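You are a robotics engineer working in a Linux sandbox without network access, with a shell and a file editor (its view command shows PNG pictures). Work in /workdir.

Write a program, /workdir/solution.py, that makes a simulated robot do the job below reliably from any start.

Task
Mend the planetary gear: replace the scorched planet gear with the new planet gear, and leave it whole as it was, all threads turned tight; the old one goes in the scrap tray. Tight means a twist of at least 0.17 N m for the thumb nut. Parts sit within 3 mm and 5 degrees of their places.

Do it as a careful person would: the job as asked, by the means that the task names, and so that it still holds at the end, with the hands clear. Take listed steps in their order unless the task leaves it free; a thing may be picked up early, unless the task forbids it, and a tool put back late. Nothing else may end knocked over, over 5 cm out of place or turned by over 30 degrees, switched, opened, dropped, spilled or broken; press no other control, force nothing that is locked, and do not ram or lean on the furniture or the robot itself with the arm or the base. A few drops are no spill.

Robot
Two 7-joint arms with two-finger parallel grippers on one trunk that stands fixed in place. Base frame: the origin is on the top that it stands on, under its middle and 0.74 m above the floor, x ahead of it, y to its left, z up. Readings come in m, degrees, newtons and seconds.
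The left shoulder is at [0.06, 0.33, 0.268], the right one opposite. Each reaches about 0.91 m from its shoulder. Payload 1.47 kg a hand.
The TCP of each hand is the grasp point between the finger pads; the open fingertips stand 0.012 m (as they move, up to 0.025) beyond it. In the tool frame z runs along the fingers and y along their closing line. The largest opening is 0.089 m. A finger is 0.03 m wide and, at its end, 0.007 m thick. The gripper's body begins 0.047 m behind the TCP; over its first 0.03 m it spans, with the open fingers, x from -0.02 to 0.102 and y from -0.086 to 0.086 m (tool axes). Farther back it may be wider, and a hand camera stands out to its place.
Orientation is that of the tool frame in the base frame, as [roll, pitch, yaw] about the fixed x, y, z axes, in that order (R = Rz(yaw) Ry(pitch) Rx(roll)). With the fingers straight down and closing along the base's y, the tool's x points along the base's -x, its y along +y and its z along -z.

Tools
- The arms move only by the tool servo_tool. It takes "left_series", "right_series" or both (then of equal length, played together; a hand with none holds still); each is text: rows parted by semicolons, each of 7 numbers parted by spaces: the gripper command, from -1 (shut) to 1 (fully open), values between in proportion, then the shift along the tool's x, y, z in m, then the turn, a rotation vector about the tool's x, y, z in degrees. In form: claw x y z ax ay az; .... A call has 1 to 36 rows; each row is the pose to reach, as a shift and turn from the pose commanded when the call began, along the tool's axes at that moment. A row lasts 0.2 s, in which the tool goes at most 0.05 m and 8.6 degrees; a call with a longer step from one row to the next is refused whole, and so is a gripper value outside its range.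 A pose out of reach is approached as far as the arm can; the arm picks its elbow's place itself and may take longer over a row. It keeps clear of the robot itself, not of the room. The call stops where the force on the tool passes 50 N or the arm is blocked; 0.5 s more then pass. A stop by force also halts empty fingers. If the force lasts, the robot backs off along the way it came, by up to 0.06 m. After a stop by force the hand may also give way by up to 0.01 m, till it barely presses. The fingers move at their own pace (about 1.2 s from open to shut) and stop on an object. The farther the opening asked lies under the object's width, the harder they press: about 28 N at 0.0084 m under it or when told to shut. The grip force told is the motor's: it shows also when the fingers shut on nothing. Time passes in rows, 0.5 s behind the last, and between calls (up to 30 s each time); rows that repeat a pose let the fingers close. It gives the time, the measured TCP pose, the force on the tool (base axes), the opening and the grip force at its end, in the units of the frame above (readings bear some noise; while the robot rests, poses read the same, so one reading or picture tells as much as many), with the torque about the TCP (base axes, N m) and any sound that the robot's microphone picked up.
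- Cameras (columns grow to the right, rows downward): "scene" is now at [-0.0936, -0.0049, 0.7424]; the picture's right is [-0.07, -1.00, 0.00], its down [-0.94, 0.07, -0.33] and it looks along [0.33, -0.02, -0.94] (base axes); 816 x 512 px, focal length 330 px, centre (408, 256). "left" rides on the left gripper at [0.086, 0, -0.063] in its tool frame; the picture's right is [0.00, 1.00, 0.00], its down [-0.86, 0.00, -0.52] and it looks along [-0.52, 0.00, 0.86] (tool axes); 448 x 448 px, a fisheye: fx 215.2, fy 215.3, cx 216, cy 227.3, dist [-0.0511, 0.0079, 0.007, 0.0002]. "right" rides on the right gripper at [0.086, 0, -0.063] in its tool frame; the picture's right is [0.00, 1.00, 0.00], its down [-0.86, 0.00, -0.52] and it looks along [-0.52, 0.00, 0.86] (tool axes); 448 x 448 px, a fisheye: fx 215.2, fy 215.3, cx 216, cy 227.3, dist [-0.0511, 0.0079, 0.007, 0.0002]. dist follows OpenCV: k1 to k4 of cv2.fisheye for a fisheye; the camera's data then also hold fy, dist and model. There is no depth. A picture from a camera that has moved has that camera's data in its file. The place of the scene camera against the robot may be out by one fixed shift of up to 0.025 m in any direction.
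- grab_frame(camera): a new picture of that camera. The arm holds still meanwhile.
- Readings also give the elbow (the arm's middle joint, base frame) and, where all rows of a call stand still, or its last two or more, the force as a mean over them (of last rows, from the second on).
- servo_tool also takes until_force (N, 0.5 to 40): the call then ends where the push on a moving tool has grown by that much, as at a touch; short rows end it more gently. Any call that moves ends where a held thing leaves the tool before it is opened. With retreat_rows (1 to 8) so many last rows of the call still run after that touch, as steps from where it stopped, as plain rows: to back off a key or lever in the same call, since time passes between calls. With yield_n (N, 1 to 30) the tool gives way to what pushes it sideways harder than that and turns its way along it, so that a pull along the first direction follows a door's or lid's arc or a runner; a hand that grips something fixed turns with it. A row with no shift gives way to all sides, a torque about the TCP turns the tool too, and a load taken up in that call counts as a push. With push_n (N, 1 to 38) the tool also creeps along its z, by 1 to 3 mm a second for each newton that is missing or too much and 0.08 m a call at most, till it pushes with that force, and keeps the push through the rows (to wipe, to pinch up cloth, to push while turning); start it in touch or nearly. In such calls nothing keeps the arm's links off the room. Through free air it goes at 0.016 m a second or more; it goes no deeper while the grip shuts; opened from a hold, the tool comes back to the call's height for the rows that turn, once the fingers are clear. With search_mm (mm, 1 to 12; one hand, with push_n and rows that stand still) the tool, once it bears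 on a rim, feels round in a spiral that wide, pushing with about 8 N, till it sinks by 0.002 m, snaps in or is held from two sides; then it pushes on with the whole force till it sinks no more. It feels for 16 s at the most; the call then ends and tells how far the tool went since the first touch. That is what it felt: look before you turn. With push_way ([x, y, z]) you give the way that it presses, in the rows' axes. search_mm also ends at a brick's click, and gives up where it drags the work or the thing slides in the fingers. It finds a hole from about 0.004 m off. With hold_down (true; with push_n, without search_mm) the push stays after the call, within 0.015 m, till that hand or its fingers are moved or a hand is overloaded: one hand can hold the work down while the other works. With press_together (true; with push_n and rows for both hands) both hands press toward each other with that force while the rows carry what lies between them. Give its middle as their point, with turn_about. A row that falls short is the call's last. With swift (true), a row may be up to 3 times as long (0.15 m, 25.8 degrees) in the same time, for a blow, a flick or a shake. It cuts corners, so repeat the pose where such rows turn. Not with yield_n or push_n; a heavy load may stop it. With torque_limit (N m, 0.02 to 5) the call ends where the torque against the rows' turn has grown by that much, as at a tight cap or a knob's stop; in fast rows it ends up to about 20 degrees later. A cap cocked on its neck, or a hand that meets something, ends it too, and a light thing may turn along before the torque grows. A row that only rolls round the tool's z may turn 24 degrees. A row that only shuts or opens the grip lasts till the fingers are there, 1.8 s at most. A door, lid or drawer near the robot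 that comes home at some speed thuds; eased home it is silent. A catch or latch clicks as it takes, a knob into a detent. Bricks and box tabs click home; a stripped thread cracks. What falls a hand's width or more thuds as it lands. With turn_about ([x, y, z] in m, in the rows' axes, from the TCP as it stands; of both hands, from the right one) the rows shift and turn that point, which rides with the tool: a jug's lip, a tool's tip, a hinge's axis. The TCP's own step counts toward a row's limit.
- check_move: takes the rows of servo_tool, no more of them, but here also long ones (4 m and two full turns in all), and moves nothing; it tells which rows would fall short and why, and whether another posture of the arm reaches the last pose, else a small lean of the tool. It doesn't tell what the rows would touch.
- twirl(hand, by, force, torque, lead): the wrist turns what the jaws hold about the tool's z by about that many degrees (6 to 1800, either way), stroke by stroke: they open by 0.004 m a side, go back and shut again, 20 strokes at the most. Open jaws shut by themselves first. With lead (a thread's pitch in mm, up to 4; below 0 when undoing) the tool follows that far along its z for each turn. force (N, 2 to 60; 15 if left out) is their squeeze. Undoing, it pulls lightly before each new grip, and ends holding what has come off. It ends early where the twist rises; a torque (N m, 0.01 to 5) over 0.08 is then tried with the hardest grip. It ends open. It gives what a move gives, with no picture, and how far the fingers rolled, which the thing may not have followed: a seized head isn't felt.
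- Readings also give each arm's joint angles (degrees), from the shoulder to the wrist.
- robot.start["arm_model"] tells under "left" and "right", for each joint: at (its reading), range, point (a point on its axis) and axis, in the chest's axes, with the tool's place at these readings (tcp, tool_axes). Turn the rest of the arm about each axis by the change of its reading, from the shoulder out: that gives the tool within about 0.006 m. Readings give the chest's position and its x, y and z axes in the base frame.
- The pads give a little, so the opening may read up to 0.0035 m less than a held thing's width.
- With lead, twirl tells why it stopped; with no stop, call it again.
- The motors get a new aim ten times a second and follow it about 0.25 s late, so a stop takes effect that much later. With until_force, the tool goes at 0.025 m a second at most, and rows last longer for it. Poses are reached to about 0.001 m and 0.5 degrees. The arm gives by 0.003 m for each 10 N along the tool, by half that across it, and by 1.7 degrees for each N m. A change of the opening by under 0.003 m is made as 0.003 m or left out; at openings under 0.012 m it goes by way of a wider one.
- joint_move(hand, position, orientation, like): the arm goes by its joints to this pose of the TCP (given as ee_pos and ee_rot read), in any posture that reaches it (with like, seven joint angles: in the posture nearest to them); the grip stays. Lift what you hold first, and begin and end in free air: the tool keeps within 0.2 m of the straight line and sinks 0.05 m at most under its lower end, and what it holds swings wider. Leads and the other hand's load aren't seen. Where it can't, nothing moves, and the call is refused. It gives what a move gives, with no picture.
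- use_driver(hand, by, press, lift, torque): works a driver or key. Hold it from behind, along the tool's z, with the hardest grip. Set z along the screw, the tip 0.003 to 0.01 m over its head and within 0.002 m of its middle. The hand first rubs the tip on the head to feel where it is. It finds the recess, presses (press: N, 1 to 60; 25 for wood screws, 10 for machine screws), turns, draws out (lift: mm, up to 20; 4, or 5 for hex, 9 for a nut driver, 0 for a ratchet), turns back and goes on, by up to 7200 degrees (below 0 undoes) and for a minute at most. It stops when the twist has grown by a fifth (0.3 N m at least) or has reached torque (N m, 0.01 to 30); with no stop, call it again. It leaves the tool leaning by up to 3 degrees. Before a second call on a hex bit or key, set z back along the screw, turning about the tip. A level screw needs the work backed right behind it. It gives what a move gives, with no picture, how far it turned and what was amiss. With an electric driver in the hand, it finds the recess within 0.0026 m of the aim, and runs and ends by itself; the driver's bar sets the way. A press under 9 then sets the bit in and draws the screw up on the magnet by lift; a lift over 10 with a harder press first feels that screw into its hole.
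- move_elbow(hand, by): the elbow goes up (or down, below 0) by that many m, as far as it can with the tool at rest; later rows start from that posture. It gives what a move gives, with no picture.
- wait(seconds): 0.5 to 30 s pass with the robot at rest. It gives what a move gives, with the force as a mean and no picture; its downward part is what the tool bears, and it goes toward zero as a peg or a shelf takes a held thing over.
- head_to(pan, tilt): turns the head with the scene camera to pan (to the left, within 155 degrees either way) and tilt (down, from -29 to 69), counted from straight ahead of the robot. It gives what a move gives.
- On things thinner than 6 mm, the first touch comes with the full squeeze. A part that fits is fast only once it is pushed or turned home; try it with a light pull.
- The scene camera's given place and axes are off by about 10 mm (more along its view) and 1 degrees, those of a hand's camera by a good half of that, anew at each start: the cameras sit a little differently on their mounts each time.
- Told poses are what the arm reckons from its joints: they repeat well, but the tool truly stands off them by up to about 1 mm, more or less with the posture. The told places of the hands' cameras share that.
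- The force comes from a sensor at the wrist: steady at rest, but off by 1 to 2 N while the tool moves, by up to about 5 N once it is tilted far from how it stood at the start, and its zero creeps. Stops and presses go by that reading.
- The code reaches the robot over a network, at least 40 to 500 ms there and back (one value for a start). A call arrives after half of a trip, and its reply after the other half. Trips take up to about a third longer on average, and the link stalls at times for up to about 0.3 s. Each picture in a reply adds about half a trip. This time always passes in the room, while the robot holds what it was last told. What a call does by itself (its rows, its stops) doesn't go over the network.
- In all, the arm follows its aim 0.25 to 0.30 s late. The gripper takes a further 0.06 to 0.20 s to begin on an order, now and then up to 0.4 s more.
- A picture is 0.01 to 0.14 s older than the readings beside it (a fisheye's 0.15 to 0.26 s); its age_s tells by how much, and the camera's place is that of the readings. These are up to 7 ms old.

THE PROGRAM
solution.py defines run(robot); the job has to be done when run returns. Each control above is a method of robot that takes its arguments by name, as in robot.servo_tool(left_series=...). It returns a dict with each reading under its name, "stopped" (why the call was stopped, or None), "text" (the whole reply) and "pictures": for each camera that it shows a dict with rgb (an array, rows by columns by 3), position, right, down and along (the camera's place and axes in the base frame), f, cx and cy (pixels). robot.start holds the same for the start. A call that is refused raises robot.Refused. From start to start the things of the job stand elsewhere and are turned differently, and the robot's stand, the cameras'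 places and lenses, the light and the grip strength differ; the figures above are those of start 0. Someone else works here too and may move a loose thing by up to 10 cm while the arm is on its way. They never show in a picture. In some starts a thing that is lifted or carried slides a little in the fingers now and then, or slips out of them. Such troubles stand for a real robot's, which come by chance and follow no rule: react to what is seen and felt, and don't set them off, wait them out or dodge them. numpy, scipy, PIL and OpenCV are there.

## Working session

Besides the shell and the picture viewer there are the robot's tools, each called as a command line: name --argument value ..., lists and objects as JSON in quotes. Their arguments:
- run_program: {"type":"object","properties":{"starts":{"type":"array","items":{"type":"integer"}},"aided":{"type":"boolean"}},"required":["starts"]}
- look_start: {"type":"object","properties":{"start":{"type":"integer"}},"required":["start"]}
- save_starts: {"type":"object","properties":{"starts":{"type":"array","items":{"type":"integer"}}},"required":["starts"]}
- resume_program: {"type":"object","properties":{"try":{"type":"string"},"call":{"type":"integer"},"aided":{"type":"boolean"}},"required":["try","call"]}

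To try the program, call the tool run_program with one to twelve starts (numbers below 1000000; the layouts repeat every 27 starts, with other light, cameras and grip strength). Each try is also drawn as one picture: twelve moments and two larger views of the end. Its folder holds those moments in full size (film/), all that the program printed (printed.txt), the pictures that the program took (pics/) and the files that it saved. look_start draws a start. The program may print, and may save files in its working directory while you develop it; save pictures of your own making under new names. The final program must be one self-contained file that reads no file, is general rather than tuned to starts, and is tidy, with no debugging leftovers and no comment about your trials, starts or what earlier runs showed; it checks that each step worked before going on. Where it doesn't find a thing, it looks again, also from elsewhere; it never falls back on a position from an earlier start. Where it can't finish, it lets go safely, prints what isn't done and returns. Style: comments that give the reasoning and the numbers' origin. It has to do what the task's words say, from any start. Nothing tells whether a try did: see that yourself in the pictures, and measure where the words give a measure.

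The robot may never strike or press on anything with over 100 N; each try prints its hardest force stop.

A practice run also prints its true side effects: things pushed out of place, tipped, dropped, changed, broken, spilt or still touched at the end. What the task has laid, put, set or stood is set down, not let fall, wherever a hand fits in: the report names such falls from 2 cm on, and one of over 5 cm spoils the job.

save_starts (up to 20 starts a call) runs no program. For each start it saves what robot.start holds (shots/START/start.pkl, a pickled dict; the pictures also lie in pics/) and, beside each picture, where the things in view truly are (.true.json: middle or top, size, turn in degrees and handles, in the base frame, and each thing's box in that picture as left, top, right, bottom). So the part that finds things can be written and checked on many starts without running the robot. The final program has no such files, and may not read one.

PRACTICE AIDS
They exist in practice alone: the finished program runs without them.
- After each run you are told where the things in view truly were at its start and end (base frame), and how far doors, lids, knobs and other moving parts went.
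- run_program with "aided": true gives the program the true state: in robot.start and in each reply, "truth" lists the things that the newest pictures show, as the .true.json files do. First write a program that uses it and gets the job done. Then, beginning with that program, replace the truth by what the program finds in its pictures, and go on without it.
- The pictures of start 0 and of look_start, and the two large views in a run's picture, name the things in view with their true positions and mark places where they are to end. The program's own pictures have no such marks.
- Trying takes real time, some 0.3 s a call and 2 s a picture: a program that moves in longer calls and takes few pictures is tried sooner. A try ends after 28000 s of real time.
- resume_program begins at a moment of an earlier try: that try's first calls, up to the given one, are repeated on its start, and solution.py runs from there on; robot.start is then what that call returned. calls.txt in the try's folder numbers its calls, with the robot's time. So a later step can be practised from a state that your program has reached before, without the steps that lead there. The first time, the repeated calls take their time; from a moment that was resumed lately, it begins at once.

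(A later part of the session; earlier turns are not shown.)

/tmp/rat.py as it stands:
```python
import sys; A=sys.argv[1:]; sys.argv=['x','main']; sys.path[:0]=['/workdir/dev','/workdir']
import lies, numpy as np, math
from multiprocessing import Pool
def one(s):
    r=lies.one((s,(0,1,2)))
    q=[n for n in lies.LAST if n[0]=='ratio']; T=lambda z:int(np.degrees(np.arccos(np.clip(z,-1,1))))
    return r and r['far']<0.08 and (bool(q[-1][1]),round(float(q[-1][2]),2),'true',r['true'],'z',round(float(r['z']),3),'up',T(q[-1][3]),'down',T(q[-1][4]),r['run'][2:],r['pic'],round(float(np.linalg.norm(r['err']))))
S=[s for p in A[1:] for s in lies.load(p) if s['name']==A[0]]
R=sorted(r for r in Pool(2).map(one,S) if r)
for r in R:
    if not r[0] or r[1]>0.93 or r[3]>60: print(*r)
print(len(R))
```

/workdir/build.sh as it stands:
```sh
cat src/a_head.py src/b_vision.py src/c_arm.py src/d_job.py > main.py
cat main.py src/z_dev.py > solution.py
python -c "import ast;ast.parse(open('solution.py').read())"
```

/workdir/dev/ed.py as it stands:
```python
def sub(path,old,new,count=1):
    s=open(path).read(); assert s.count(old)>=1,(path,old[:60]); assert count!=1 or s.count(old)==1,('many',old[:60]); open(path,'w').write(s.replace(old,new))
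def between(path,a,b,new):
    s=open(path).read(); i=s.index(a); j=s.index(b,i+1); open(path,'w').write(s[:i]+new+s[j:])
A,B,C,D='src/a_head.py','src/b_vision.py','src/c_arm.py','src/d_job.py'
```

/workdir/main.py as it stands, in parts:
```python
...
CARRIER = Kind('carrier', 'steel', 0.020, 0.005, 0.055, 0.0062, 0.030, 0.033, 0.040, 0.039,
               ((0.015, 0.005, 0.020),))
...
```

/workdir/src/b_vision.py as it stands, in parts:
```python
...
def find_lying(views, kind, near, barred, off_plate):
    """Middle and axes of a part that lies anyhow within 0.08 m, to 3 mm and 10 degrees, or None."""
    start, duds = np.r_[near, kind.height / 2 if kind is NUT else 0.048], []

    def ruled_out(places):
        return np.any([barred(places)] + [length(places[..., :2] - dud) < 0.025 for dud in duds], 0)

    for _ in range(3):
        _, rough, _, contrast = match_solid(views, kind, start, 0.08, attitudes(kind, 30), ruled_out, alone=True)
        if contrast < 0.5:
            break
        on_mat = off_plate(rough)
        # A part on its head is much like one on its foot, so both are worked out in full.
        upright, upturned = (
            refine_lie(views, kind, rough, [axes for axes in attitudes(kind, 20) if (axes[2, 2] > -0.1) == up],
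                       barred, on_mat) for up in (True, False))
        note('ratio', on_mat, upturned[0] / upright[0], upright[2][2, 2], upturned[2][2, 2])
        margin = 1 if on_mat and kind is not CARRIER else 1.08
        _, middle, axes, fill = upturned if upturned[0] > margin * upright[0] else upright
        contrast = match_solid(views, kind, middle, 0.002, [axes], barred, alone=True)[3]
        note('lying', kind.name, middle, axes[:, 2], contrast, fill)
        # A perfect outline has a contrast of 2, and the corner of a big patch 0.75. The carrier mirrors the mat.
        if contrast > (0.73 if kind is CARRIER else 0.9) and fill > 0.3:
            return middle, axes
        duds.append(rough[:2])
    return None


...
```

```bash
cd /workdir && cat > /tmp/e9.py <<'EOF'
import sys; sys.path.insert(0,'dev')
from ed import *
sub(B,'''        margin = 1 if on_mat and kind is not CARRIER else 1.08
        _, middle, axes, fill = upturned if upturned[0] > margin * upright[0] else upright
''','''        # Parts are carried upright and mostly land so, which settles a near tie.
        _, middle, axes, fill = upturned if upturned[0] > 1.04 * upright[0] else upright
''')
EOF
python /tmp/e9.py; sh build.sh; D=1 python dev/cmp.py main 'hand wheel' 'thumb nut' | grep -v fine;  python dev/cmp.py main 'new planet' 'scorched planet' carrier | grep -v fine
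```

```text
   r  0 z79 tilt  0 [-0.  1.  1.  0.  1.  2.  1.  1.]
   r178 z14 tilt180 [  1.   1.   1. -10.   1.   2.   1.   1.]
   r 49 z34 tilt107 [ -5.   0.  -6. -84.   1.   2.   1.   1.]
   r154 z20 tilt 90 [-0.  1.  0. -3.  1.  2.  1.  1.]
   r 45 z30 tilt 65 [ 1. -0. -1. -8.  1.  2.  1.  1.]
   r  5 z85 tilt 24 [ 0.  0. -1. -8.  1.  2.  1.  1.]
   r 39 z31 tilt 77 [ -1.  -1.   1. -13.   1.   2.   1.   1.]
   r  2 z85 tilt 16 [-1. -1. -0. -6.  1.  2.  1.  1.]
   r197 z17 tilt 58 [-0. -0. -3. -3.  1.  2.  1.  1.]
   r 44 z34 tilt141 [   1.   -2.   -6. -117.    1.    2.    1.    1.]
   r 45 z34 tilt110 [  1.  -7.  -2. -70.   1.   1.   1.   1.]
   r  0 z79 tilt  0 [-0. -0. -1.  0.  1.  2.  1.  1.]
   r 75 z44 tilt  0 [-1. -1. -2.  5.  1.  2.  1.  1.]
   r199 z17 tilt 58 [ 0. -1. -3. -0.  1.  1.  1.  1.]
   r 46 z33 tilt145 [   1.    2.   -5. -118.    1.    2.    1.    1.]
   r 66 z49 tilt 98 [ -5.   3.  -7. -77.   1.   2.   1.   1.]
hand wheel main 16 ok 16 dz -1.5 err med 1.9 90% 7.4; >5mm 5; tilt med 7.9 >15: 5
   r128 z11 tilt180 [-0.  1.  0.  0.  1.  2.  1.  1.]
   r154 z11 tilt 90 [-1.  1.  0.  0.  1.  2.  1.  1.]
   r403 z11 tilt 90 [-1.  0.  0.  0.  1.  2.  1.  1.]
   r191 z10 tilt 64 [-0.  2.  1. -0.  1.  2.  1.  1.]
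   r115 z10 tilt 64 [-1. -0.  1. -0.  1.  1.  1.  1.]
   r222 z11 tilt 90 [0. 1. 0. 0. 1. 2. 1. 1.]
   r168 z11 tilt 90 [ 1.  0.  0. -0.  1.  2.  1.  1.]
   r282 z11 tilt 90 [  2.  -0.   0. -26.   1.   2.   1.   1.]
   r163 z11 tilt180 [-1.  0.  0.  0.  1.  2.  1.  1.]
   r145 z11 tilt180 [0. 1. 0. 0. 1. 2. 1. 1.]
   r109 z11 tilt 90 [-2. -0.  0.  0.  1.  1.  1.  1.]
   r152 z11 tilt180 [1. 1. 0. 0. 1. 2. 1. 1.]
   r166 z11 tilt180 [ 0. -1.  0.  0.  1.  2.  1.  1.]
   r209 z11 tilt 90 [-0.  1.  0.  0.  1.  1.  1.  1.]
   r151 z11 tilt 90 [-1.  1.  0. -0.  1.  2.  1.  1.]
   r200 z10 tilt 64 [-0. -0.  1. -0.  1.  2.  1.  1.]
   r184 z11 tilt180 [-1.  0.  0.  0.  1.  2.  1.  1.]
   r148 z11 tilt180 [1. 0. 0. 0. 1. 2. 1. 1.]
thumb nut main 18 ok 18 dz 0.0 err med 1.0 90% 1.7; >5mm 0; tilt med 0.0 >15: 1
new planet main 14 ok 14 dz 1.0 err med 1.8 90% 2.4; >5mm 0; tilt med 2.9 >15: 0
scorched planet main 9 ok 9 dz -2.0 err med 4.1 90% 10.0; >5mm 4; tilt med 9.6 >15: 4
carrier main 9 ok 9 dz -5.0 err med 13.0 90% 31.0; >5mm 9; tilt med 2.8 >15: 2
```

```bash
cd /workdir && D=1 python dev/cmp.py m0,main carrier | grep -v fine; time python /tmp/rat.py 'carrier' '034_*' | awk '{print}' | tail -42
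```

```text
   r 28 z39 tilt116 [ -81.    8.  -22. -107.    1.    1.    0.    0.]
   r 36 z53 tilt 51 [-12.   1.   5.   3.   1.   1.   0.   0.]
   r 33 z59 tilt 50 [-12.   2.   3.   3.   1.   1.   0.   0.]
   r 32 z63 tilt 48 [-6. -2. -7. -0.  1.  1.  1.  1.]
   r 12 z64 tilt  0 [-13.   1.  -0.   5.   1.   1.   1.   1.]
   r 11 z54 tilt  6 [ 5. 10.  2. -1.  1.  1.  1.  1.]
   r 11 z48 tilt  0 [ 2. 11.  2.  5.  1.  1.  1.  1.]
   r  7 z86 tilt 38 [ 6. -7. -8.  2.  1.  1.  1.  1.]
   r 27 z64 tilt 51 [-5. -1. -5.  4.  1.  1.  1.  1.]
carrier m0 9 ok 9 dz -0.0 err med 12.0 90% 27.4; >5mm 9; tilt med 3.0 >15: 1
   r 28 z39 tilt116 [ -86.    4.  -26. -111.    1.    1.    0.    0.]
   r 36 z53 tilt 51 [-12.   1.   5.   3.   1.   1.   0.   0.]
   r 33 z59 tilt 50 [-12.   2.   3.   3.   1.   1.   0.   0.]
   r 32 z63 tilt 48 [-6. -1. -5. -0.  1.  1.  1.  1.]
   r 12 z64 tilt  0 [-13.   1.  -0.   5.   1.   1.   1.   1.]
   r 11 z54 tilt  6 [  5.  10.  -8. 167.   1.   1.   1.   1.]
   r 11 z48 tilt  0 [ 3. 11.  2.  0.  1.  1.  1.  1.]
   r  7 z86 tilt 38 [ 6. -7. -6.  2.  1.  1.  1.  1.]
   r 27 z64 tilt 51 [ -8.  -1. -14.  -1.   1.   1.   1.   1.]
carrier main 9 ok 9 dz -5.0 err med 13.0 90% 31.0; >5mm 9; tilt med 2.8 >15: 2
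False 0.71 true 40 z 0.067 up 39 down 143 4_start15 115 12
False 0.74 true 27 z 0.025 up 20 down 160 4_start21 91 11
False 0.91 true 0 z 0.048 up 0 down 168 4_start3 124 12
False 0.92 true 27 z 0.025 up 21 down 166 4_start21 94 13
False 0.95 true 0 z 0.022 up 0 down 175 4_start15 107 12
False 0.95 true 7 z 0.042 up 7 down 168 4_start21 102 11
False 0.97 true 0 z 0.04 up 0 down 172 4_start3 105 12
False 0.98 true 0 z 0.022 up 4 down 172 4_start15 96 11
False 1.03 true 0 z 0.022 up 7 down 175 4_start15 104 14
True 0.94 true 8 z 0.014 up 7 down 175 4_start10 113 12
True 0.95 true 11 z 0.019 up 9 down 171 4_start10 133 12
True 0.96 true 3 z 0.011 up 0 down 172 4_start8 110 10
True 0.96 true 8 z 0.014 up 14 down 170 4_start21 124 11
True 0.96 true 9 z 0.017 up 11 down 180 4_start15 127 10
True 0.96 true 13 z 0.021 up 9 down 165 4_start3 116 11
True 0.97 true 3 z 0.011 up 4 down 164 4_start8 107 12
True 0.98 true 22 z 0.028 up 21 down 159 4_start8 130 11
True 0.99 true 8 z 0.014 up 0 down 170 4_start10 116 12
True 0.99 true 26 z 0.024 up 26 down 158 4_start8 99 11
True 1.01 true 8 z 0.014 up 0 down 170 4_start10 119 13
True 1.01 true 8 z 0.014 up 0 down 170 4_start10 122 13
True 1.01 true 10 z 0.015 up 9 down 171 4_start21 113 12
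True 1.01 true 10 z 0.017 up 11 down 175 4_start10 156 11
True 1.14 true 180 z 0.01 up 9 down 172 4_start18 158 13
True 1.15 true 180 z 0.01 up 9 down 168 4_start18 152 13
True 1.16 true 176 z 0.011 up 9 down 175 4_start18 134 12
True 1.17 true 180 z 0.01 up 5 down 176 4_start18 146 12
True 1.18 true 176 z 0.011 up 10 down 175 4_start18 131 12
True 1.18 true 180 z 0.01 up 6 down 176 4_start18 170 12
True 1.19 true 180 z 0.01 up 4 down 172 4_start18 161 12
True 1.19 true 180 z 0.01 up 7 down 172 4_start18 176 12
True 1.19 true 180 z 0.01 up 9 down 175 4_start18 164 10
True 1.2 true 164 z 0.012 up 4 down 168 4_start18 122 11
True 1.2 true 180 z 0.01 up 7 down 175 4_start18 155 12
True 1.21 true 164 z 0.012 up 5 down 167 4_start18 125 11
True 1.21 true 180 z 0.01 up 9 down 180 4_start18 167 10
True 1.22 true 176 z 0.011 up 4 down 176 4_start18 137 11
True 1.22 true 180 z 0.01 up 7 down 176 4_start18 140 10
True 1.23 true 164 z 0.013 up 7 down 169 4_start18 128 12
51
real	2m1.584s
user	3m35.500s
sys	0m0.694s
```

```bash
cd /workdir && ls && wc -l src/* && cat build.sh && cat dev/final.py
```

```text
build.sh
dev
final.py
main.py
old
pics
runs
shots
solution.py
src
start0
tool_over.py
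  132 src/a_head.py
  468 src/b_vision.py
  286 src/c_arm.py
  857 src/d_job.py
   62 src/z_dev.py
 1805 total
cat src/a_head.py src/b_vision.py src/c_arm.py src/d_job.py > main.py
cat main.py src/z_dev.py > solution.py
python -c "import ast;ast.parse(open('solution.py').read())"
"""main.py without the note() calls -> final.py; lists unused names."""
import ast,re
src=open('main.py').read(); lines=src.split('\n'); drop=set()
for n in ast.walk(ast.parse(src)):
    if isinstance(n,ast.Expr) and isinstance(n.value,ast.Call) and getattr(n.value.func,'id','')=='note': drop|=set(range(n.lineno-1,n.end_lineno))
out='\n'.join(l for k,l in enumerate(lines) if k not in drop).rstrip('\n')+'\n'
tree=ast.parse(out); open('final.py','w').write(out)
assert 'note(' not in out
for f in ast.walk(tree):
    if isinstance(f,ast.FunctionDef):
        st={n.id for n in ast.walk(f) if isinstance(n,ast.Name) and isinstance(n.ctx,ast.Store)}|{a.arg for a in f.args.args}
        ld={n.id for n in ast.walk(f) if isinstance(n,ast.Name) and isinstance(n.ctx,ast.Load)}
        if st-ld-{'_'}: print('unused in',f.name,st-ld-{'_'})
        if len(re.findall(r'\b'+f.name+r'\b',out))<2: print('never called',f.name)
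for n in tree.body:
    names=[t.id for x in getattr(n,'targets',[]) for t in ast.walk(x) if isinstance(t,ast.Name)]+[(a.asname or a.name) for a in getattr(n,'names',[])]
    for name in names:
        if len(re.findall(r'\b'+name+r'\b',out))<2: print('unused global',name)
for a in {n.attr for n in ast.walk(tree) if isinstance(n,ast.Attribute) and isinstance(n.ctx,ast.Store)}-{n.attr for n in ast.walk(tree) if isinstance(n,ast.Attribute) and isinstance(n.ctx,ast.Load)}: print('attr never read',a)
print(len(out.split('\n')),'lines')
```

```bash
cd /workdir && cat src/a_head.py src/b_vision.py
```

```text
"""Replace the scorched planet of a planetary gear.

The hand wheel, the three thumb nuts and the carrier come off and are stood on the mat, the
scorched planet goes into the scrap tray, and the new planet and the rest go on in reverse order.
The fits leave about 0.5 mm of play while the hand camera sits up to 10 mm off its told place, so
the camera is first calibrated on the ring gear. Every loose part is looked for afresh before it
is gripped, and every fit is checked by the height at which the part comes to rest.

Lengths are in m and angles in degrees, in the base frame. The top of the bench is z = 0.
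"""
import contextlib
import functools
import itertools
import math
from dataclasses import dataclass, field, replace

import cv2
import numpy as np
from scipy import ndimage
from scipy.optimize import least_squares
from scipy.spatial.transform import Rotation


@dataclass(frozen=True, eq=False)
class Kind:
    """The measures of one kind of part, as calibrated pictures and the fingers give them.

    Heights count from its foot.
    """
    name: str
    colour: str     # the mask of View.masks that shows it
    height: float   # of its top face
    waist: float    # height of its widest outline
    radius: float   # of that outline
    bore: float     # radius of the hole in its top face, 0 where there is none
    width: float    # across the place where the fingers take it
    hang: float     # TCP height for the grip: the fingertips end 0.025 below, clear of what is wider
    opening: float  # of the fingers on their way down round it
    seat: float     # height of its foot in the assembled gear
    stack: tuple    # its round pieces: radius, bottom and top of each


WHEEL = Kind('hand wheel', 'red', 0.027, 0.022, 0.0195, 0, 0.039, 0.035, 0.055, 0.064,
             ((0.010, 0, 0.015), (0.0195, 0.015, 0.027)))
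NUT = Kind('thumb nut', 'black', 0.022, 0.016, 0.0115, 0.0029, 0.0227, 0.0325, 0.032, 0.045,
           ((0.0063, 0, 0.010), (0.0114, 0.010, 0.022)))
CARRIER = Kind('carrier', 'steel', 0.020, 0.005, 0.055, 0.0062, 0.030, 0.033, 0.040, 0.039,
               ((0.015, 0.005, 0.020),))
NEW = Kind('new planet', 'white', 0.024, 0.011, 0.023, 0.0069, 0.0238, 0.0422, 0.034, 0.014,
           ((0.0235, 0, 0.012), (0.012, 0.012, 0.024)))
OLD = replace(NEW, name='scorched planet', colour='brown')

# The gear has module 2.5 mm, with 18 teeth on sun and planets and so 54 on the ring.
# Its other measures, and the tray's, are read off calibrated pictures too.
TEETH, RING_TEETH = 18, 54
STUD_RADIUS = 0.045        # the pitch radii of sun and planet together
RING_PITCH_RADIUS = 0.0675
RING_RADIUS = 0.0792       # the outer edge of its blue top face, as pictures show it
RING_TOP = 0.030
TOOTH_TOP = 0.012          # above a planet's foot
ARM_HALF = 0.010           # half the width of a carrier's arm
PLATE_HALF, PLATE_TOP = 0.09, 0.013
STUD_TOP = 0.0535
SHAFT_TOP = 0.076
LEAD = 0.001               # M6, right-handed
TRAY_HALF = np.array([0.060, 0.0475])
TRAY_RIM, TRAY_FLOOR = 0.024, 0.004

TRAVEL = 0.125             # TCP height at which the fingertips clear the whole gear by 9 mm
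GIVE = 0.0003              # of the arm along the tool for each newton, by the robot's data
SHUT, WIDE = 0.0, 0.089    # the fingers' range
# Steps for a pose, which is x, y, z, yaw, pitch and lean.
UP = np.array([0, 0, 1., 0, 0, 0])
TURN = np.array([0, 0, 0, 1., 0, 0])


class Trouble(Exception):
    """A step did not work out."""


class OutOfReach(Trouble):
    """The arm at work can't get there; the other one may."""


class Astray(Trouble):
    """The part is not where it should be: it has left the fingers, or fallen over."""


class Lost(Exception):
    """The part is not to be found; trying again is of no use."""


def wrap(angle, period=360):
    return (angle + period / 2) % period - period / 2


def unit(angle):
    angle = np.radians(angle)
    return np.stack([np.cos(angle), np.sin(angle)], -1)


def azimuth(vector):
    return math.degrees(math.atan2(vector[1], vector[0]))


def turned(xy, angle):
    c, s = unit(angle)
    return xy @ np.array([[c, s], [-s, c]])


def length(vector):
    return np.linalg.norm(vector, axis=-1)


def grid(centre, half, step):
    """The points of a square patch, as an array of rows by columns by 2."""
    ticks = np.arange(-round(half / step), round(half / step) + 1) * step
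    return np.stack(np.meshgrid(centre[0] + ticks, centre[1] + ticks, indexing='ij'), -1)


def pose(xy, z, yaw, pitch=0, lean=0):
    """A tool pose. With no pitch and lean the fingers point down; yaw is the camera's side."""
    return np.array([xy[0], xy[1], z, yaw, pitch, lean], float)


FINGERS_DOWN = np.diag([1., -1, -1])


def tool_axes(at):
    return FINGERS_DOWN @ Rotation.from_euler('ZYX', at[3:] * [-1, 1, 1], degrees=True).as_matrix()


# ---------------------------------------------------------------------------------- seeing

class View:
    """A picture that can be sampled at points of the room.

    mount corrects the told camera: a shift and a rotation vector, both in its own axes.
    mat is the mat's hue in this camera. Colours count from it, which cancels the colour cast.
    """

    def __init__(self, picture, mount=np.zeros(6), mat=None):
        self.picture, self.mat = picture, mat
        self.rgb = picture['rgb'].astype(np.float32)
        self.told_place = np.array(picture['position'], float)
        self.told_axes = np.array([picture[k] for k in ('right', 'down', 'along')], float).T
        self.place, self.axes = self.mounted(mount)
        # A fisheye's corners are black.
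        self.clear = ndimage.minimum_filter(cv2.blur(self.rgb.max(-1), (5, 5)), 5) > 7

    def mounted(self, mount):
        return (self.told_place + self.told_axes @ mount[:3],
                self.told_axes @ Rotation.from_rotvec(mount[3:6]).as_matrix())

    def rays(self, xy, z):
        """Directions to the points, in the camera's axes."""
        z = np.broadcast_to(z, xy.shape[:-1])[..., None]
        return (np.concatenate([xy, z], -1) - self.place) @ self.axes

    def pixels(self, xy, z):
        ray, picture = self.rays(xy, z), self.picture
        if picture.get('model') == 'fisheye':
            off = length(ray[..., :2]) + 1e-12
            angle = np.arctan2(off, ray[..., 2])
            scale = angle * np.polyval([*picture['dist'][::-1], 1], angle ** 2) / off
        else:
            scale = 1 / np.maximum(ray[..., 2], 1e-3)
        focal = [picture['f'], picture.get('fy', picture['f'])]
        return (ray[..., :2] * scale[..., None] * focal + [picture['cx'], picture['cy']]).astype(np.float32)

    def cast(self, points, z):
        """Where the camera's rays through these points meet the level z."""
        rays = points - self.place
        return self.place[:2] + rays[..., :2] * (z - self.place[2]) / rays[..., 2:]

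    def hide(self, points):
        """Count what lies behind the hull of these points as unseen."""
        hull = cv2.convexHull(self.pixels(points[:, :2], points[:, 2])).round().astype(np.int32)
        self.clear &= cv2.fillConvexPoly(np.ones(self.clear.shape, np.uint8), hull, 0) > 0

    def sample(self, xy, z):
        return cv2.remap(self.rgb, self.pixels(xy, z), None, cv2.INTER_CUBIC).clip(0)

    def sees(self, xy, z):
        return cv2.remap(self.clear.astype(np.uint8), self.pixels(xy, z), None, cv2.INTER_NEAREST) > 0

    def learn_mat(self, centre):
        """Take the commonest hue round the gear's base plate (0.09 to its sides) for the mat's."""
        xy = grid(centre, 0.19, 0.003)
        hues = hue(self.sample(xy, 0))[self.sees(xy, 0) & (length(xy - centre) > 0.12)]
        guesses = hues[::len(hues) // 200 + 1]
        near = length(guesses[:, None] - hues) < 0.05
        self.mat = hues[near[near.sum(1).argmax()]].mean(0)

    def mat_level(self):
        """How bright the mat is over the whole picture."""
        rgb = cv2.resize(self.rgb, None, fx=0.25, fy=0.25, interpolation=cv2.INTER_AREA)
        mat = length(hue(rgb) - self.mat) < 0.12
        return np.median(rgb[..., 1][mat]) if mat.any() else rgb.mean()

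    def masks(self, xy, z):
        """What the points of a patch look like.

        Counted from the green mat, whose own hue scatters by 0.04, anything grey lies at about
        (0.24, 0.15), the brown planet at (0.7, -0.25), and red at 0.7 or more with blue above 0.
        """
        rgb, seen = cv2.GaussianBlur(self.sample(xy, z), (0, 0), 0.7), self.sees(xy, z)
        tint = hue(rgb) - self.mat
        red, blue = tint[..., 0], tint[..., 1]
        mat = seen & (length(tint) < 0.12)
        light = rgb[..., 1] / (np.median(rgb[..., 1][mat]) if mat.mean() > 0.1 else self.mat_level())
        grey = ~mat & (length(tint - [0.24, 0.15]) < 0.22)
        return {'seen': seen, 'mat': mat, 'steel': grey & (light > 0.7), 'white': grey & (light > 0.95),
                'black': grey & (light < 1.05), 'shade': light < 0.6,
                'red': (red > 0.55) & (blue > 0),
                'brown': (red > 0.45) & (red < 1.1) & (blue < 0) & (blue > -0.7)}


def hue(rgb):
    """Red and blue against green, as logarithms; the 8 grey levels tame the grain of dark places."""
    level = np.log(rgb + 8)
    return level[..., [0, 2]] - level[..., [1]]


def blueness(rgb):
    return rgb[..., 2] - rgb[..., 0]


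def redness(rgb):
    return rgb[..., 0] - rgb[..., 1]


def darkness(rgb):
    return -rgb.mean(-1)


def stencil(outline, band):
    """A kernel that gives the mean inside an outline less the mean in a band round it.

    outline holds each point's distance from it, below 0 inside.
    """
    inside, round_it = outline < 0, (outline > band[0]) & (outline < band[1])
    return (inside / inside.sum() - round_it / round_it.sum()).astype(np.float32)


def correlate(image, kernel):
    return cv2.filter2D(image.astype(np.float32), -1, kernel, borderType=cv2.BORDER_CONSTANT)


def edge_points(view, centre, z, radius, slack, signal, angles):
    """Where signal falls most steeply outward, along spokes; and how steeply."""
    step, margin = 0.0002, 10
    reach = round(slack / step) + margin
    radii = radius + np.arange(-reach, reach + 1) * step
    spokes = unit(angles)
    profile = signal(view.sample(centre + spokes[:, None] * radii[:, None], z))
    fall = -ndimage.gaussian_filter1d(profile, 2.5, axis=1, order=1)
    rows, peak = np.arange(len(spokes)), fall[:, margin:-margin].argmax(1) + margin
    before, top, after = (fall[rows, peak + k] for k in (-1, 0, 1))
    between = np.clip(0.5 * (after - before) / (2 * top - before - after + 1e-9), -1, 1)
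    return centre + spokes * (radii[peak] + step * between)[:, None], top


def fit_circle(view, centre, z, radius, signal, angles=np.arange(0, 360, 6)):
    """Centre, radius and scatter of a round edge that lies within 2 mm of the guess."""
    design = np.c_[unit(angles), np.ones(len(angles))]
    for slack in (0.002, 0.0014, 0.001):
        points, steep = edge_points(view, centre, z, radius, slack, signal, angles)
        radii, miss = length(points - centre), np.zeros(len(angles))
        for _ in range(5):
            weight = np.clip(steep / (np.median(steep) + 1e-9), 0.01, 1) / np.hypot(1, miss / 0.0003)
            fit = np.linalg.lstsq(design * weight[:, None], radii * weight, rcond=None)[0]
            miss = radii - design @ fit
        centre, radius = centre + fit[:2], max(fit[2], 0.002)
    return centre, radius, np.median(abs(miss))


def phase(values, angles, order):
    """Azimuth of one of `order` evenly spaced peaks, and their strength against the values' spread."""
    wave = np.mean((values - values.mean()) * np.exp(1j * order * np.radians(angles)))
    return np.degrees(np.angle(wave)) / order, abs(wave) / (values.std() + 1e-9)


def round_trip(view, centre, z, radii):
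    """The azimuths at which a ring is in sight, and its colour there."""
    angles = np.arange(0, 360, 0.5)
    xy = centre + unit(angles)[:, None] * np.linspace(*radii, 6)[:, None]
    seen = view.sees(xy, z).all(1)
    return angles[seen], view.sample(xy, z).mean(1)[seen]


def find_ring(view, near, within):
    """Centre and apparent radius of the blue ring gear, or None."""
    step = 0.001 if within < 0.1 else 0.002
    xy = grid(near, within + 0.1, step)
    rgb = view.sample(xy, RING_TOP)
    blue = blueness(rgb) / (rgb.mean(-1) + 20)
    # The ring is bluer than the band round it by about half its brightness; half of that will do.
    radii, best = length(grid((0, 0), 0.095, step)), (0.25, None)
    # An uncalibrated camera's height is out by up to 7 %, and the ring's size with it.
    for radius in RING_RADIUS + np.arange(-0.006, 0.007, 0.003):
        score = correlate(blue, stencil(np.where(radii < radius - 0.007, 1, radii - radius), (0.002, 0.008)))
        score[length(xy - near) > within] = 0
        if score.max() > best[0]:
            best = score.max(), (xy.reshape(-1, 2)[score.argmax()], radius)
    return best[1]


def fit_mount(pictures, near):
    """The hand camera's mount and the ring's centre, from pictures of the ring at varied poses."""
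    fit = np.array([0, 0, 0, 0, 0, 0, *near, RING_RADIUS])
    angles = np.arange(0, 360, 2)
    for first in (True, False, False):
        sightings = []
        for picture in pictures:
            view = View(picture, fit[:6])
            ring = find_ring(view, near, 0.03) if first else (fit[6:8], fit[8])
            if ring is None:
                continue
            points, steep = edge_points(view, ring[0], RING_TOP, ring[1], 0.003 if first else 0.0015,
                                        blueness, angles)
            # Where the ring's outer wall faces the camera, it would be taken for the top's edge.
            sheer = ((view.place[:2] - points) * unit(angles)).sum(1) < 0
            sightings.append((view, view.rays(points[sheer & (steep > 0.5 * np.percentile(steep, 70))], RING_TOP)))
        if len(sightings) < 5:
            raise Trouble('the hand camera does not see the ring gear')

        def misses(guess):
            parts = []
            for view, rays in sightings:
                place, axes = view.mounted(guess)
                rays = rays @ axes.T
                points = place[:2] + rays[:, :2] * (RING_TOP - place[2]) / rays[:, 2:]
                parts.append((length(points - guess[6:8]) - guess[8]) / 0.0003)
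            # The told spread of the mount keeps the fit from wandering where pictures say little.
            return np.concatenate(parts + [guess[:3] / 0.003, guess[3:6] / 0.005,
                                           (guess[8:] - RING_RADIUS) / 0.00005])

        fit = least_squares(misses, fit, loss='soft_l1', x_scale='jac').x
    if np.median(abs(misses(fit))) > 1.5:
        raise Trouble('the pictures of the ring gear do not agree')
    return fit[:6], fit[6:8]


def find_top(view, kind, near, foot, within=0.004):
    """The middle of a part's top face, to about 0.2 mm, or None if no such face is there."""
    z = foot + kind.height
    if kind.bore:
        step = 0.0004
        xy = grid(near, within + kind.bore + 0.004, step)
        kernel = stencil(length(grid((0, 0), kind.bore + 0.003, step)) - kind.bore, (0.0005, 0.003))
        score = correlate(-np.log(view.sample(xy, z).mean(-1) + 8), kernel)
        score[length(xy - near) > within] = 0
        if score.max() < 0.12:  # even a nut's bore is darker than its face by more than that share
            return None
        centre, radius, scatter = fit_circle(view, xy.reshape(-1, 2)[score.argmax()], z, kind.bore, darkness)
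        fits = abs(radius - kind.bore) < 0.0007 and scatter < 0.0003
    else:
        # Only the rim's far half stands against the background; the near half borders its wall.
        angles = azimuth(near - view.place[:2]) + np.arange(-100, 101, 4)
        spokes, top = unit(angles), kind.radius - 0.001
        guesses = grid(near, within, 0.001).reshape(-1, 1, 2)
        inner, outer = (redness(view.sample(guesses + spokes * (top + k), z)).mean(1) for k in (-0.001, 0.001))
        if (inner - outer).max() < 20:
            return None
        centre, radius, scatter = fit_circle(view, guesses[(inner - outer).argmax(), 0], z, top, redness, angles)
        fits = abs(radius - top) < 0.0015 and scatter < 0.0004
    return centre if fits else None


def find_turn(view, kind, centre, foot):
    """Azimuth of a planet's tooth or of a carrier's arm; 0 for a round part; None if they lack."""
    if kind in (NEW, OLD):
        angles, rgb = round_trip(view, centre, foot + TOOTH_TOP, (0.0215, 0.024))
        # Three teeth must be in sight, and a pure wave would have a strength of 0.71.
        turn, strength = phase(rgb[:, 0], angles, TEETH) if len(angles) > 120 else (0, 0)
        return turn if strength > 0.25 else None
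    if kind is not CARRIER:
        return 0.0
    # The carrier mirrors its surroundings, so its colour says little. But the colour jumps
    # across an arm's edge and not just inside it: three lines are traced, 2.4 mm apart.
    turns, z, lines = np.arange(0, 360, 0.5), foot + kind.waist, []
    for half in ARM_HALF + np.array([-0.0036, -0.0012, 0.0012]):
        side = np.c_[np.linspace(0.02, 0.044, 9), np.full(9, half)]
        line = np.r_[side, side * [1, -1], [STUD_RADIUS, 0] + half * unit(np.arange(-80, 81, 20))]
        lines.append(centre + np.array([turned(line, turn) for turn in turns]))
    inside, across = length(np.diff([np.log(view.sample(xy, z) + 8) for xy in lines], axis=0)).clip(0, 0.3) / 0.3
    seen = view.sees(lines[2], z).reshape(3, len(turns) // 3, -1)
    score = ((across - inside).reshape(seen.shape) * seen).sum((0, 2)) / (seen.sum((0, 2)) + 3)
    score = ndimage.gaussian_filter1d(score, 2, mode='wrap')
    return turns[score.argmax()] if score.max() > 0.22 else None


def outline(kind, xy, turn):
    """Distance from a part's widest outline, below 0 inside."""
    if kind is not CARRIER:
        return length(xy) - kind.radius
    arms = [turned(xy, -turn - 120 * k) for k in range(3)]
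    return np.min([np.hypot(a[..., 0] - a[..., 0].clip(0, STUD_RADIUS), a[..., 1]) for a in arms], 0) - ARM_HALF


def find_shapes(view, kind, near, within, foot=0.0):
    """Places that show a part's colour in its outline, the likeliest first."""
    step = 0.002
    xy = grid(near, within + kind.radius + 0.03, step)
    masks = view.masks(xy, foot + kind.waist)
    patch = grid((0, 0), kind.radius + 0.02, step)
    # The band begins 5 mm out, as the part's wall and hub reach beyond the outline when seen aslant.
    score = np.max([correlate(masks[kind.colour] & masks['seen'], stencil(outline(kind, patch, turn), (0.005, 0.016)))
                    for turn in (range(0, 120, 8) if kind is CARRIER else [0])], 0)
    score = cv2.GaussianBlur(score, (0, 0), 1)
    # Mat all round tells a part from a picture of one in the leaflet.
    band = (length(patch) > kind.radius + 0.005) & (length(patch) < kind.radius + 0.02)
    on_mat = correlate(masks['mat'], (band / band.sum()).astype(np.float32))
    peaks = ((score == ndimage.maximum_filter(score, 11)) & (score > 0.45) & (on_mat > 0.3)
             & (length(xy - near) < within))
    return list(xy[peaks][np.argsort(-(score + on_mat)[peaks])])


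def find_loose(view, kind, near, within, foot=0.0):
    """Middle and turn of each part of a kind that stands upright in view, the nearest first."""
    found = []
    for place in find_shapes(view, kind, near, within, foot):
        centre = find_top(view, kind, place, foot, 0.006)
        if centre is None:
            continue
        # A nut on its head shows a bore as well, but no wide face round it.
        face = centre + unit(np.arange(0, 360, 10))[:, None] * np.linspace(0.007, 0.01, 4)[:, None]
        if kind is NUT and view.masks(face, foot + kind.height)['black'].mean() < 0.8:
            continue
        if (turn := find_turn(view, kind, centre, foot)) is not None:
            found.append((centre, turn))
    return sorted(found, key=lambda part: length(part[0] - near))


def drum(centres, radius, *levels):
    """Corners of the prism round the circles about these centres."""
    rim = radius * unit(np.arange(0, 360, 20 * len(centres)))
    return np.array([(*xy, z) for z in levels for centre in centres for xy in centre + rim])


@functools.lru_cache
def solid(kind):
    """The corners of a part's convex pieces, counted from its middle."""
    pieces = [drum([0], *piece) for piece in kind.stack]
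    if kind is CARRIER:
        pieces += [drum([0, STUD_RADIUS * unit(angle)], ARM_HALF, 0, kind.waist) for angle in (0, 120, 240)]
    return np.array(pieces) - [0, 0, kind.height / 2]


def attitudes(kind, step):
    """The ways a part may lie. On the mat a nut rests on its foot, foot and head, side or head."""
    tilts = {NUT: (0, 64, 90, 180), CARRIER: (*range(0, 91, step), 160, 180)}.get(kind, range(0, 181, step))
    return [Rotation.from_euler('ZYZ', [way, tilt, spin - way], degrees=True).as_matrix() for tilt in tilts
            for way in np.linspace(0, 360, 1 + int(360 / step * math.sin(math.radians(tilt))), endpoint=False)
            for spin in (range(0, 120, 15) if kind is CARRIER else [0])]


def match_solid(views, kind, near, reach, guesses, barred, on_mat=False, alone=False):
    """Score, middle and attitude of the best match of a part's outlines to its colour, and the share filled.

    alone asks for other colours round the outline, or a big patch of the colour would win. Without it
    the bore's dark mouth counts as well, as outlines say little about the tilt.
    """
    spacing, step = max(reach / 20, min(reach / 4, 0.002)), max(reach / 25, kind.radius / 20)
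    rise = 0 if kind is NUT else min(reach, 0.038)
    spots = grid(near, reach, spacing)
    places = np.concatenate([np.dstack([spots, np.full(spots.shape[:2], z)])
                             for z in near[2] + np.arange(-rise, rise + spacing / 2, spacing)])
    xy, half = grid(near, kind.radius + 0.02 + 1.5 * reach, step), round((kind.radius + 0.016) / step)

    def shadow(view, pieces):
        image = np.zeros((2 * half + 1,) * 2, np.uint8)
        for piece in (view.cast(near + pieces, near[2]) - near[:2]) / step + half:
            cv2.fillConvexPoly(image, cv2.convexHull((8 * piece[:, ::-1]).astype(np.int32)), 1, shift=3)
        return image

    sights = []
    for view in views:
        masks = view.masks(xy, near[2])
        # Low down, a nut's wall mirrors the mat and looks like any shadow, so shade counts neither way.
        # Nor does grey on the open mat, where it may be the white planet's bore or its shaded side.
        unsure = masks['shade'] & (kind is NUT) | masks['black'] & (kind is NEW and on_mat)
        colour = np.where(masks[kind.colour], 1., unsure - 1.) * masks['seen']
        cells = ((view.cast(places, near[2]) - xy[0, 0]) / step)[..., ::-1].astype(np.float32)
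        sights.append((view, colour, np.log(view.sample(xy, near[2]).mean(-1) + 8), cells))
    pieces, off_limits, best = solid(kind), barred(places), (-np.inf, near, guesses[0], -1)
    # On the mat things come to rest as low as they can, so each mm of height costs 0.8 % of the outline.
    height = 8 * on_mat * places[..., 2] * len(views) * math.pi * (max(kind.stack)[0] / step) ** 2
    for axes in guesses:
        points, fill, bore, area = pieces @ axes.T, 0, 0, 0
        for view, colour, brightness, cells in sights:
            shape = shadow(view, points)
            kernel, area = shape.astype(np.float32), area + shape.sum()
            if alone:
                band = ndimage.binary_dilation(shape, iterations=round(0.009 / step)) & ~ndimage.binary_dilation(shape)
                kernel -= band * (shape.sum() / band.sum())
            elif kind.bore:
                level = np.sign(axes[:, 2] @ (view.place - near)) * kind.height / 2
                mouth, face = (shadow(view, [drum([0], radius, level) @ axes.T])
                               for radius in (kind.bore, kind.bore + 0.0035))
                contrast = correlate(brightness, (face - mouth) / max((face - mouth).sum(), 1) - mouth / mouth.sum())
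                bore += 6 * mouth.sum() * cv2.remap(contrast.clip(max=0.7), cells, None, cv2.INTER_LINEAR)
            fill += cv2.remap(correlate(colour, kernel), cells, None, cv2.INTER_LINEAR)
        score = np.where(off_limits | (places[..., 2] + points[..., 2].min() < -0.002), -np.inf, fill + bore - height)
        if score.max() > best[0]:
            best = score.max(), places.reshape(-1, 3)[score.argmax()], axes, fill.flat[score.argmax()] / area
    return best


def refine_lie(views, kind, rough, guesses, barred, on_mat):
    """The best match near a rough one, in ever finer steps."""
    match = match_solid(views, kind, rough, 0.012, guesses, barred, on_mat)
    for step in (10, 5):
        tips = (0,) if kind is NUT else (-step, 0, step)
        guesses = [Rotation.from_rotvec(by, degrees=True).as_matrix() @ match[2]
                   for by in itertools.product(tips, tips, (-step, 0, step))]
        match = match_solid(views, kind, match[1], 0.004, guesses, barred, on_mat)
    return match


def find_lying(views, kind, near, barred, off_plate):
    """Middle and axes of a part that lies anyhow within 0.08 m, to 3 mm and 10 degrees, or None."""
    start, duds = np.r_[near, kind.height / 2 if kind is NUT else 0.048], []

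    def ruled_out(places):
        return np.any([barred(places)] + [length(places[..., :2] - dud) < 0.025 for dud in duds], 0)

    for _ in range(3):
        _, rough, _, contrast = match_solid(views, kind, start, 0.08, attitudes(kind, 30), ruled_out, alone=True)
        if contrast < 0.5:
            break
        on_mat = off_plate(rough)
        # A part on its head is much like one on its foot, so both are worked out in full.
        upright, upturned = (
            refine_lie(views, kind, rough, [axes for axes in attitudes(kind, 20) if (axes[2, 2] > -0.1) == up],
                       barred, on_mat) for up in (True, False))
        note('ratio', on_mat, upturned[0] / upright[0], upright[2][2, 2], upturned[2][2, 2])
        # Parts are carried upright and mostly land so, which settles a near tie.
        _, middle, axes, fill = upturned if upturned[0] > 1.04 * upright[0] else upright
        contrast = match_solid(views, kind, middle, 0.002, [axes], barred, alone=True)[3]
        note('lying', kind.name, middle, axes[:, 2], contrast, fill)
        # A perfect outline has a contrast of 2, and the corner of a big patch 0.75. The carrier mirrors the mat.
        if contrast > (0.73 if kind is CARRIER else 0.9) and fill > 0.3:
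            return middle, axes
        duds.append(rough[:2])
    return None


def find_tray(view, near, within):
    """Middle and turn of the red tray, or None. What the hand hides counts neither way."""
    step = 0.003
    xy = grid(near, within + 0.1, step)
    # Seen aslant, only the tray's own outline is red both at the rim's height and at the foot's.
    rim, foot = view.masks(xy, TRAY_RIM), view.masks(xy, 0.002)
    seen = rim['seen'] & foot['seen']
    red = seen & rim['red'] & foot['red']
    patch, best = grid((0, 0), 0.095, step), (0.65, None)
    for turn in range(0, 180, 4):
        kernel = stencil((abs(turned(patch, -turn)) - TRAY_HALF).max(-1), (0.001, 0.014))
        inside, round_it = (correlate(red, part) / (correlate(seen, part) + 0.02)
                            for part in (kernel.clip(0), -kernel.clip(max=0)))
        score = (inside - round_it) * (correlate(seen, kernel.clip(0)) > 0.3) * (length(xy - near) < within)
        if score.max() > best[0]:
            best = score.max(), (xy.reshape(-1, 2)[score.argmax()], turn)
    return best[1]


def find_studs(views, centre):
    """Azimuths of the three studs, from the nuts on them; that of the scorched planet comes first."""
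    angles = np.arange(0, 360, 1.0)
    # A nut's bore is a dark spot that stays on the studs' circle, at the nut's height, in every view.
    spot = 0
    for view in views:
        for radius, sign in ((0.0015, -1), (0.0055, 1)):
            points = centre + STUD_RADIUS * unit(angles)[:, None] + radius * unit(np.arange(0, 360, 30))
            spot = spot + sign * np.log(view.sample(points, NUT.seat + NUT.height).mean(-1) + 8).mean(1)
    studs = spot.reshape(3, -1).sum(0).argmax() + np.array([0., 120, 240])
    offsets = [wrap(azimuth(top - centre) - stud) for view in views for stud in studs
               if (top := find_top(view, NUT, centre + STUD_RADIUS * unit(stud), NUT.seat, 0.002)) is not None]
    if len(offsets) < len(views):
        raise Trouble('the thumb nuts are not to be seen')
    studs += np.median(offsets)
    brown = []
    for stud in studs:
        xy = grid(centre + STUD_RADIUS * unit(stud), 0.02, 0.001)
        brown.append(np.mean([view.masks(xy, OLD.seat + TOOTH_TOP)['brown'].mean() for view in views]))
    # Carrier and nut hide most of a planet, so a small share of brown has to do.
    if max(brown) < 0.08 or max(brown) < 2 * np.median(brown):
        raise Trouble('no planet looks scorched')
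    return wrap(np.roll(studs, -np.argmax(brown)))


def meshing_turn(view, centre, stud):
    """Azimuth that a tooth of the planet on this stud must have to stand in a gap of the ring."""
    angles, rgb = round_trip(view, centre, RING_TOP, (RING_PITCH_RADIUS - 0.0015, RING_PITCH_RADIUS + 0.0015))
    gap = phase(-blueness(rgb), angles, RING_TEETH)[0]
    return stud + (gap - stud) * RING_TEETH / TEETH
```

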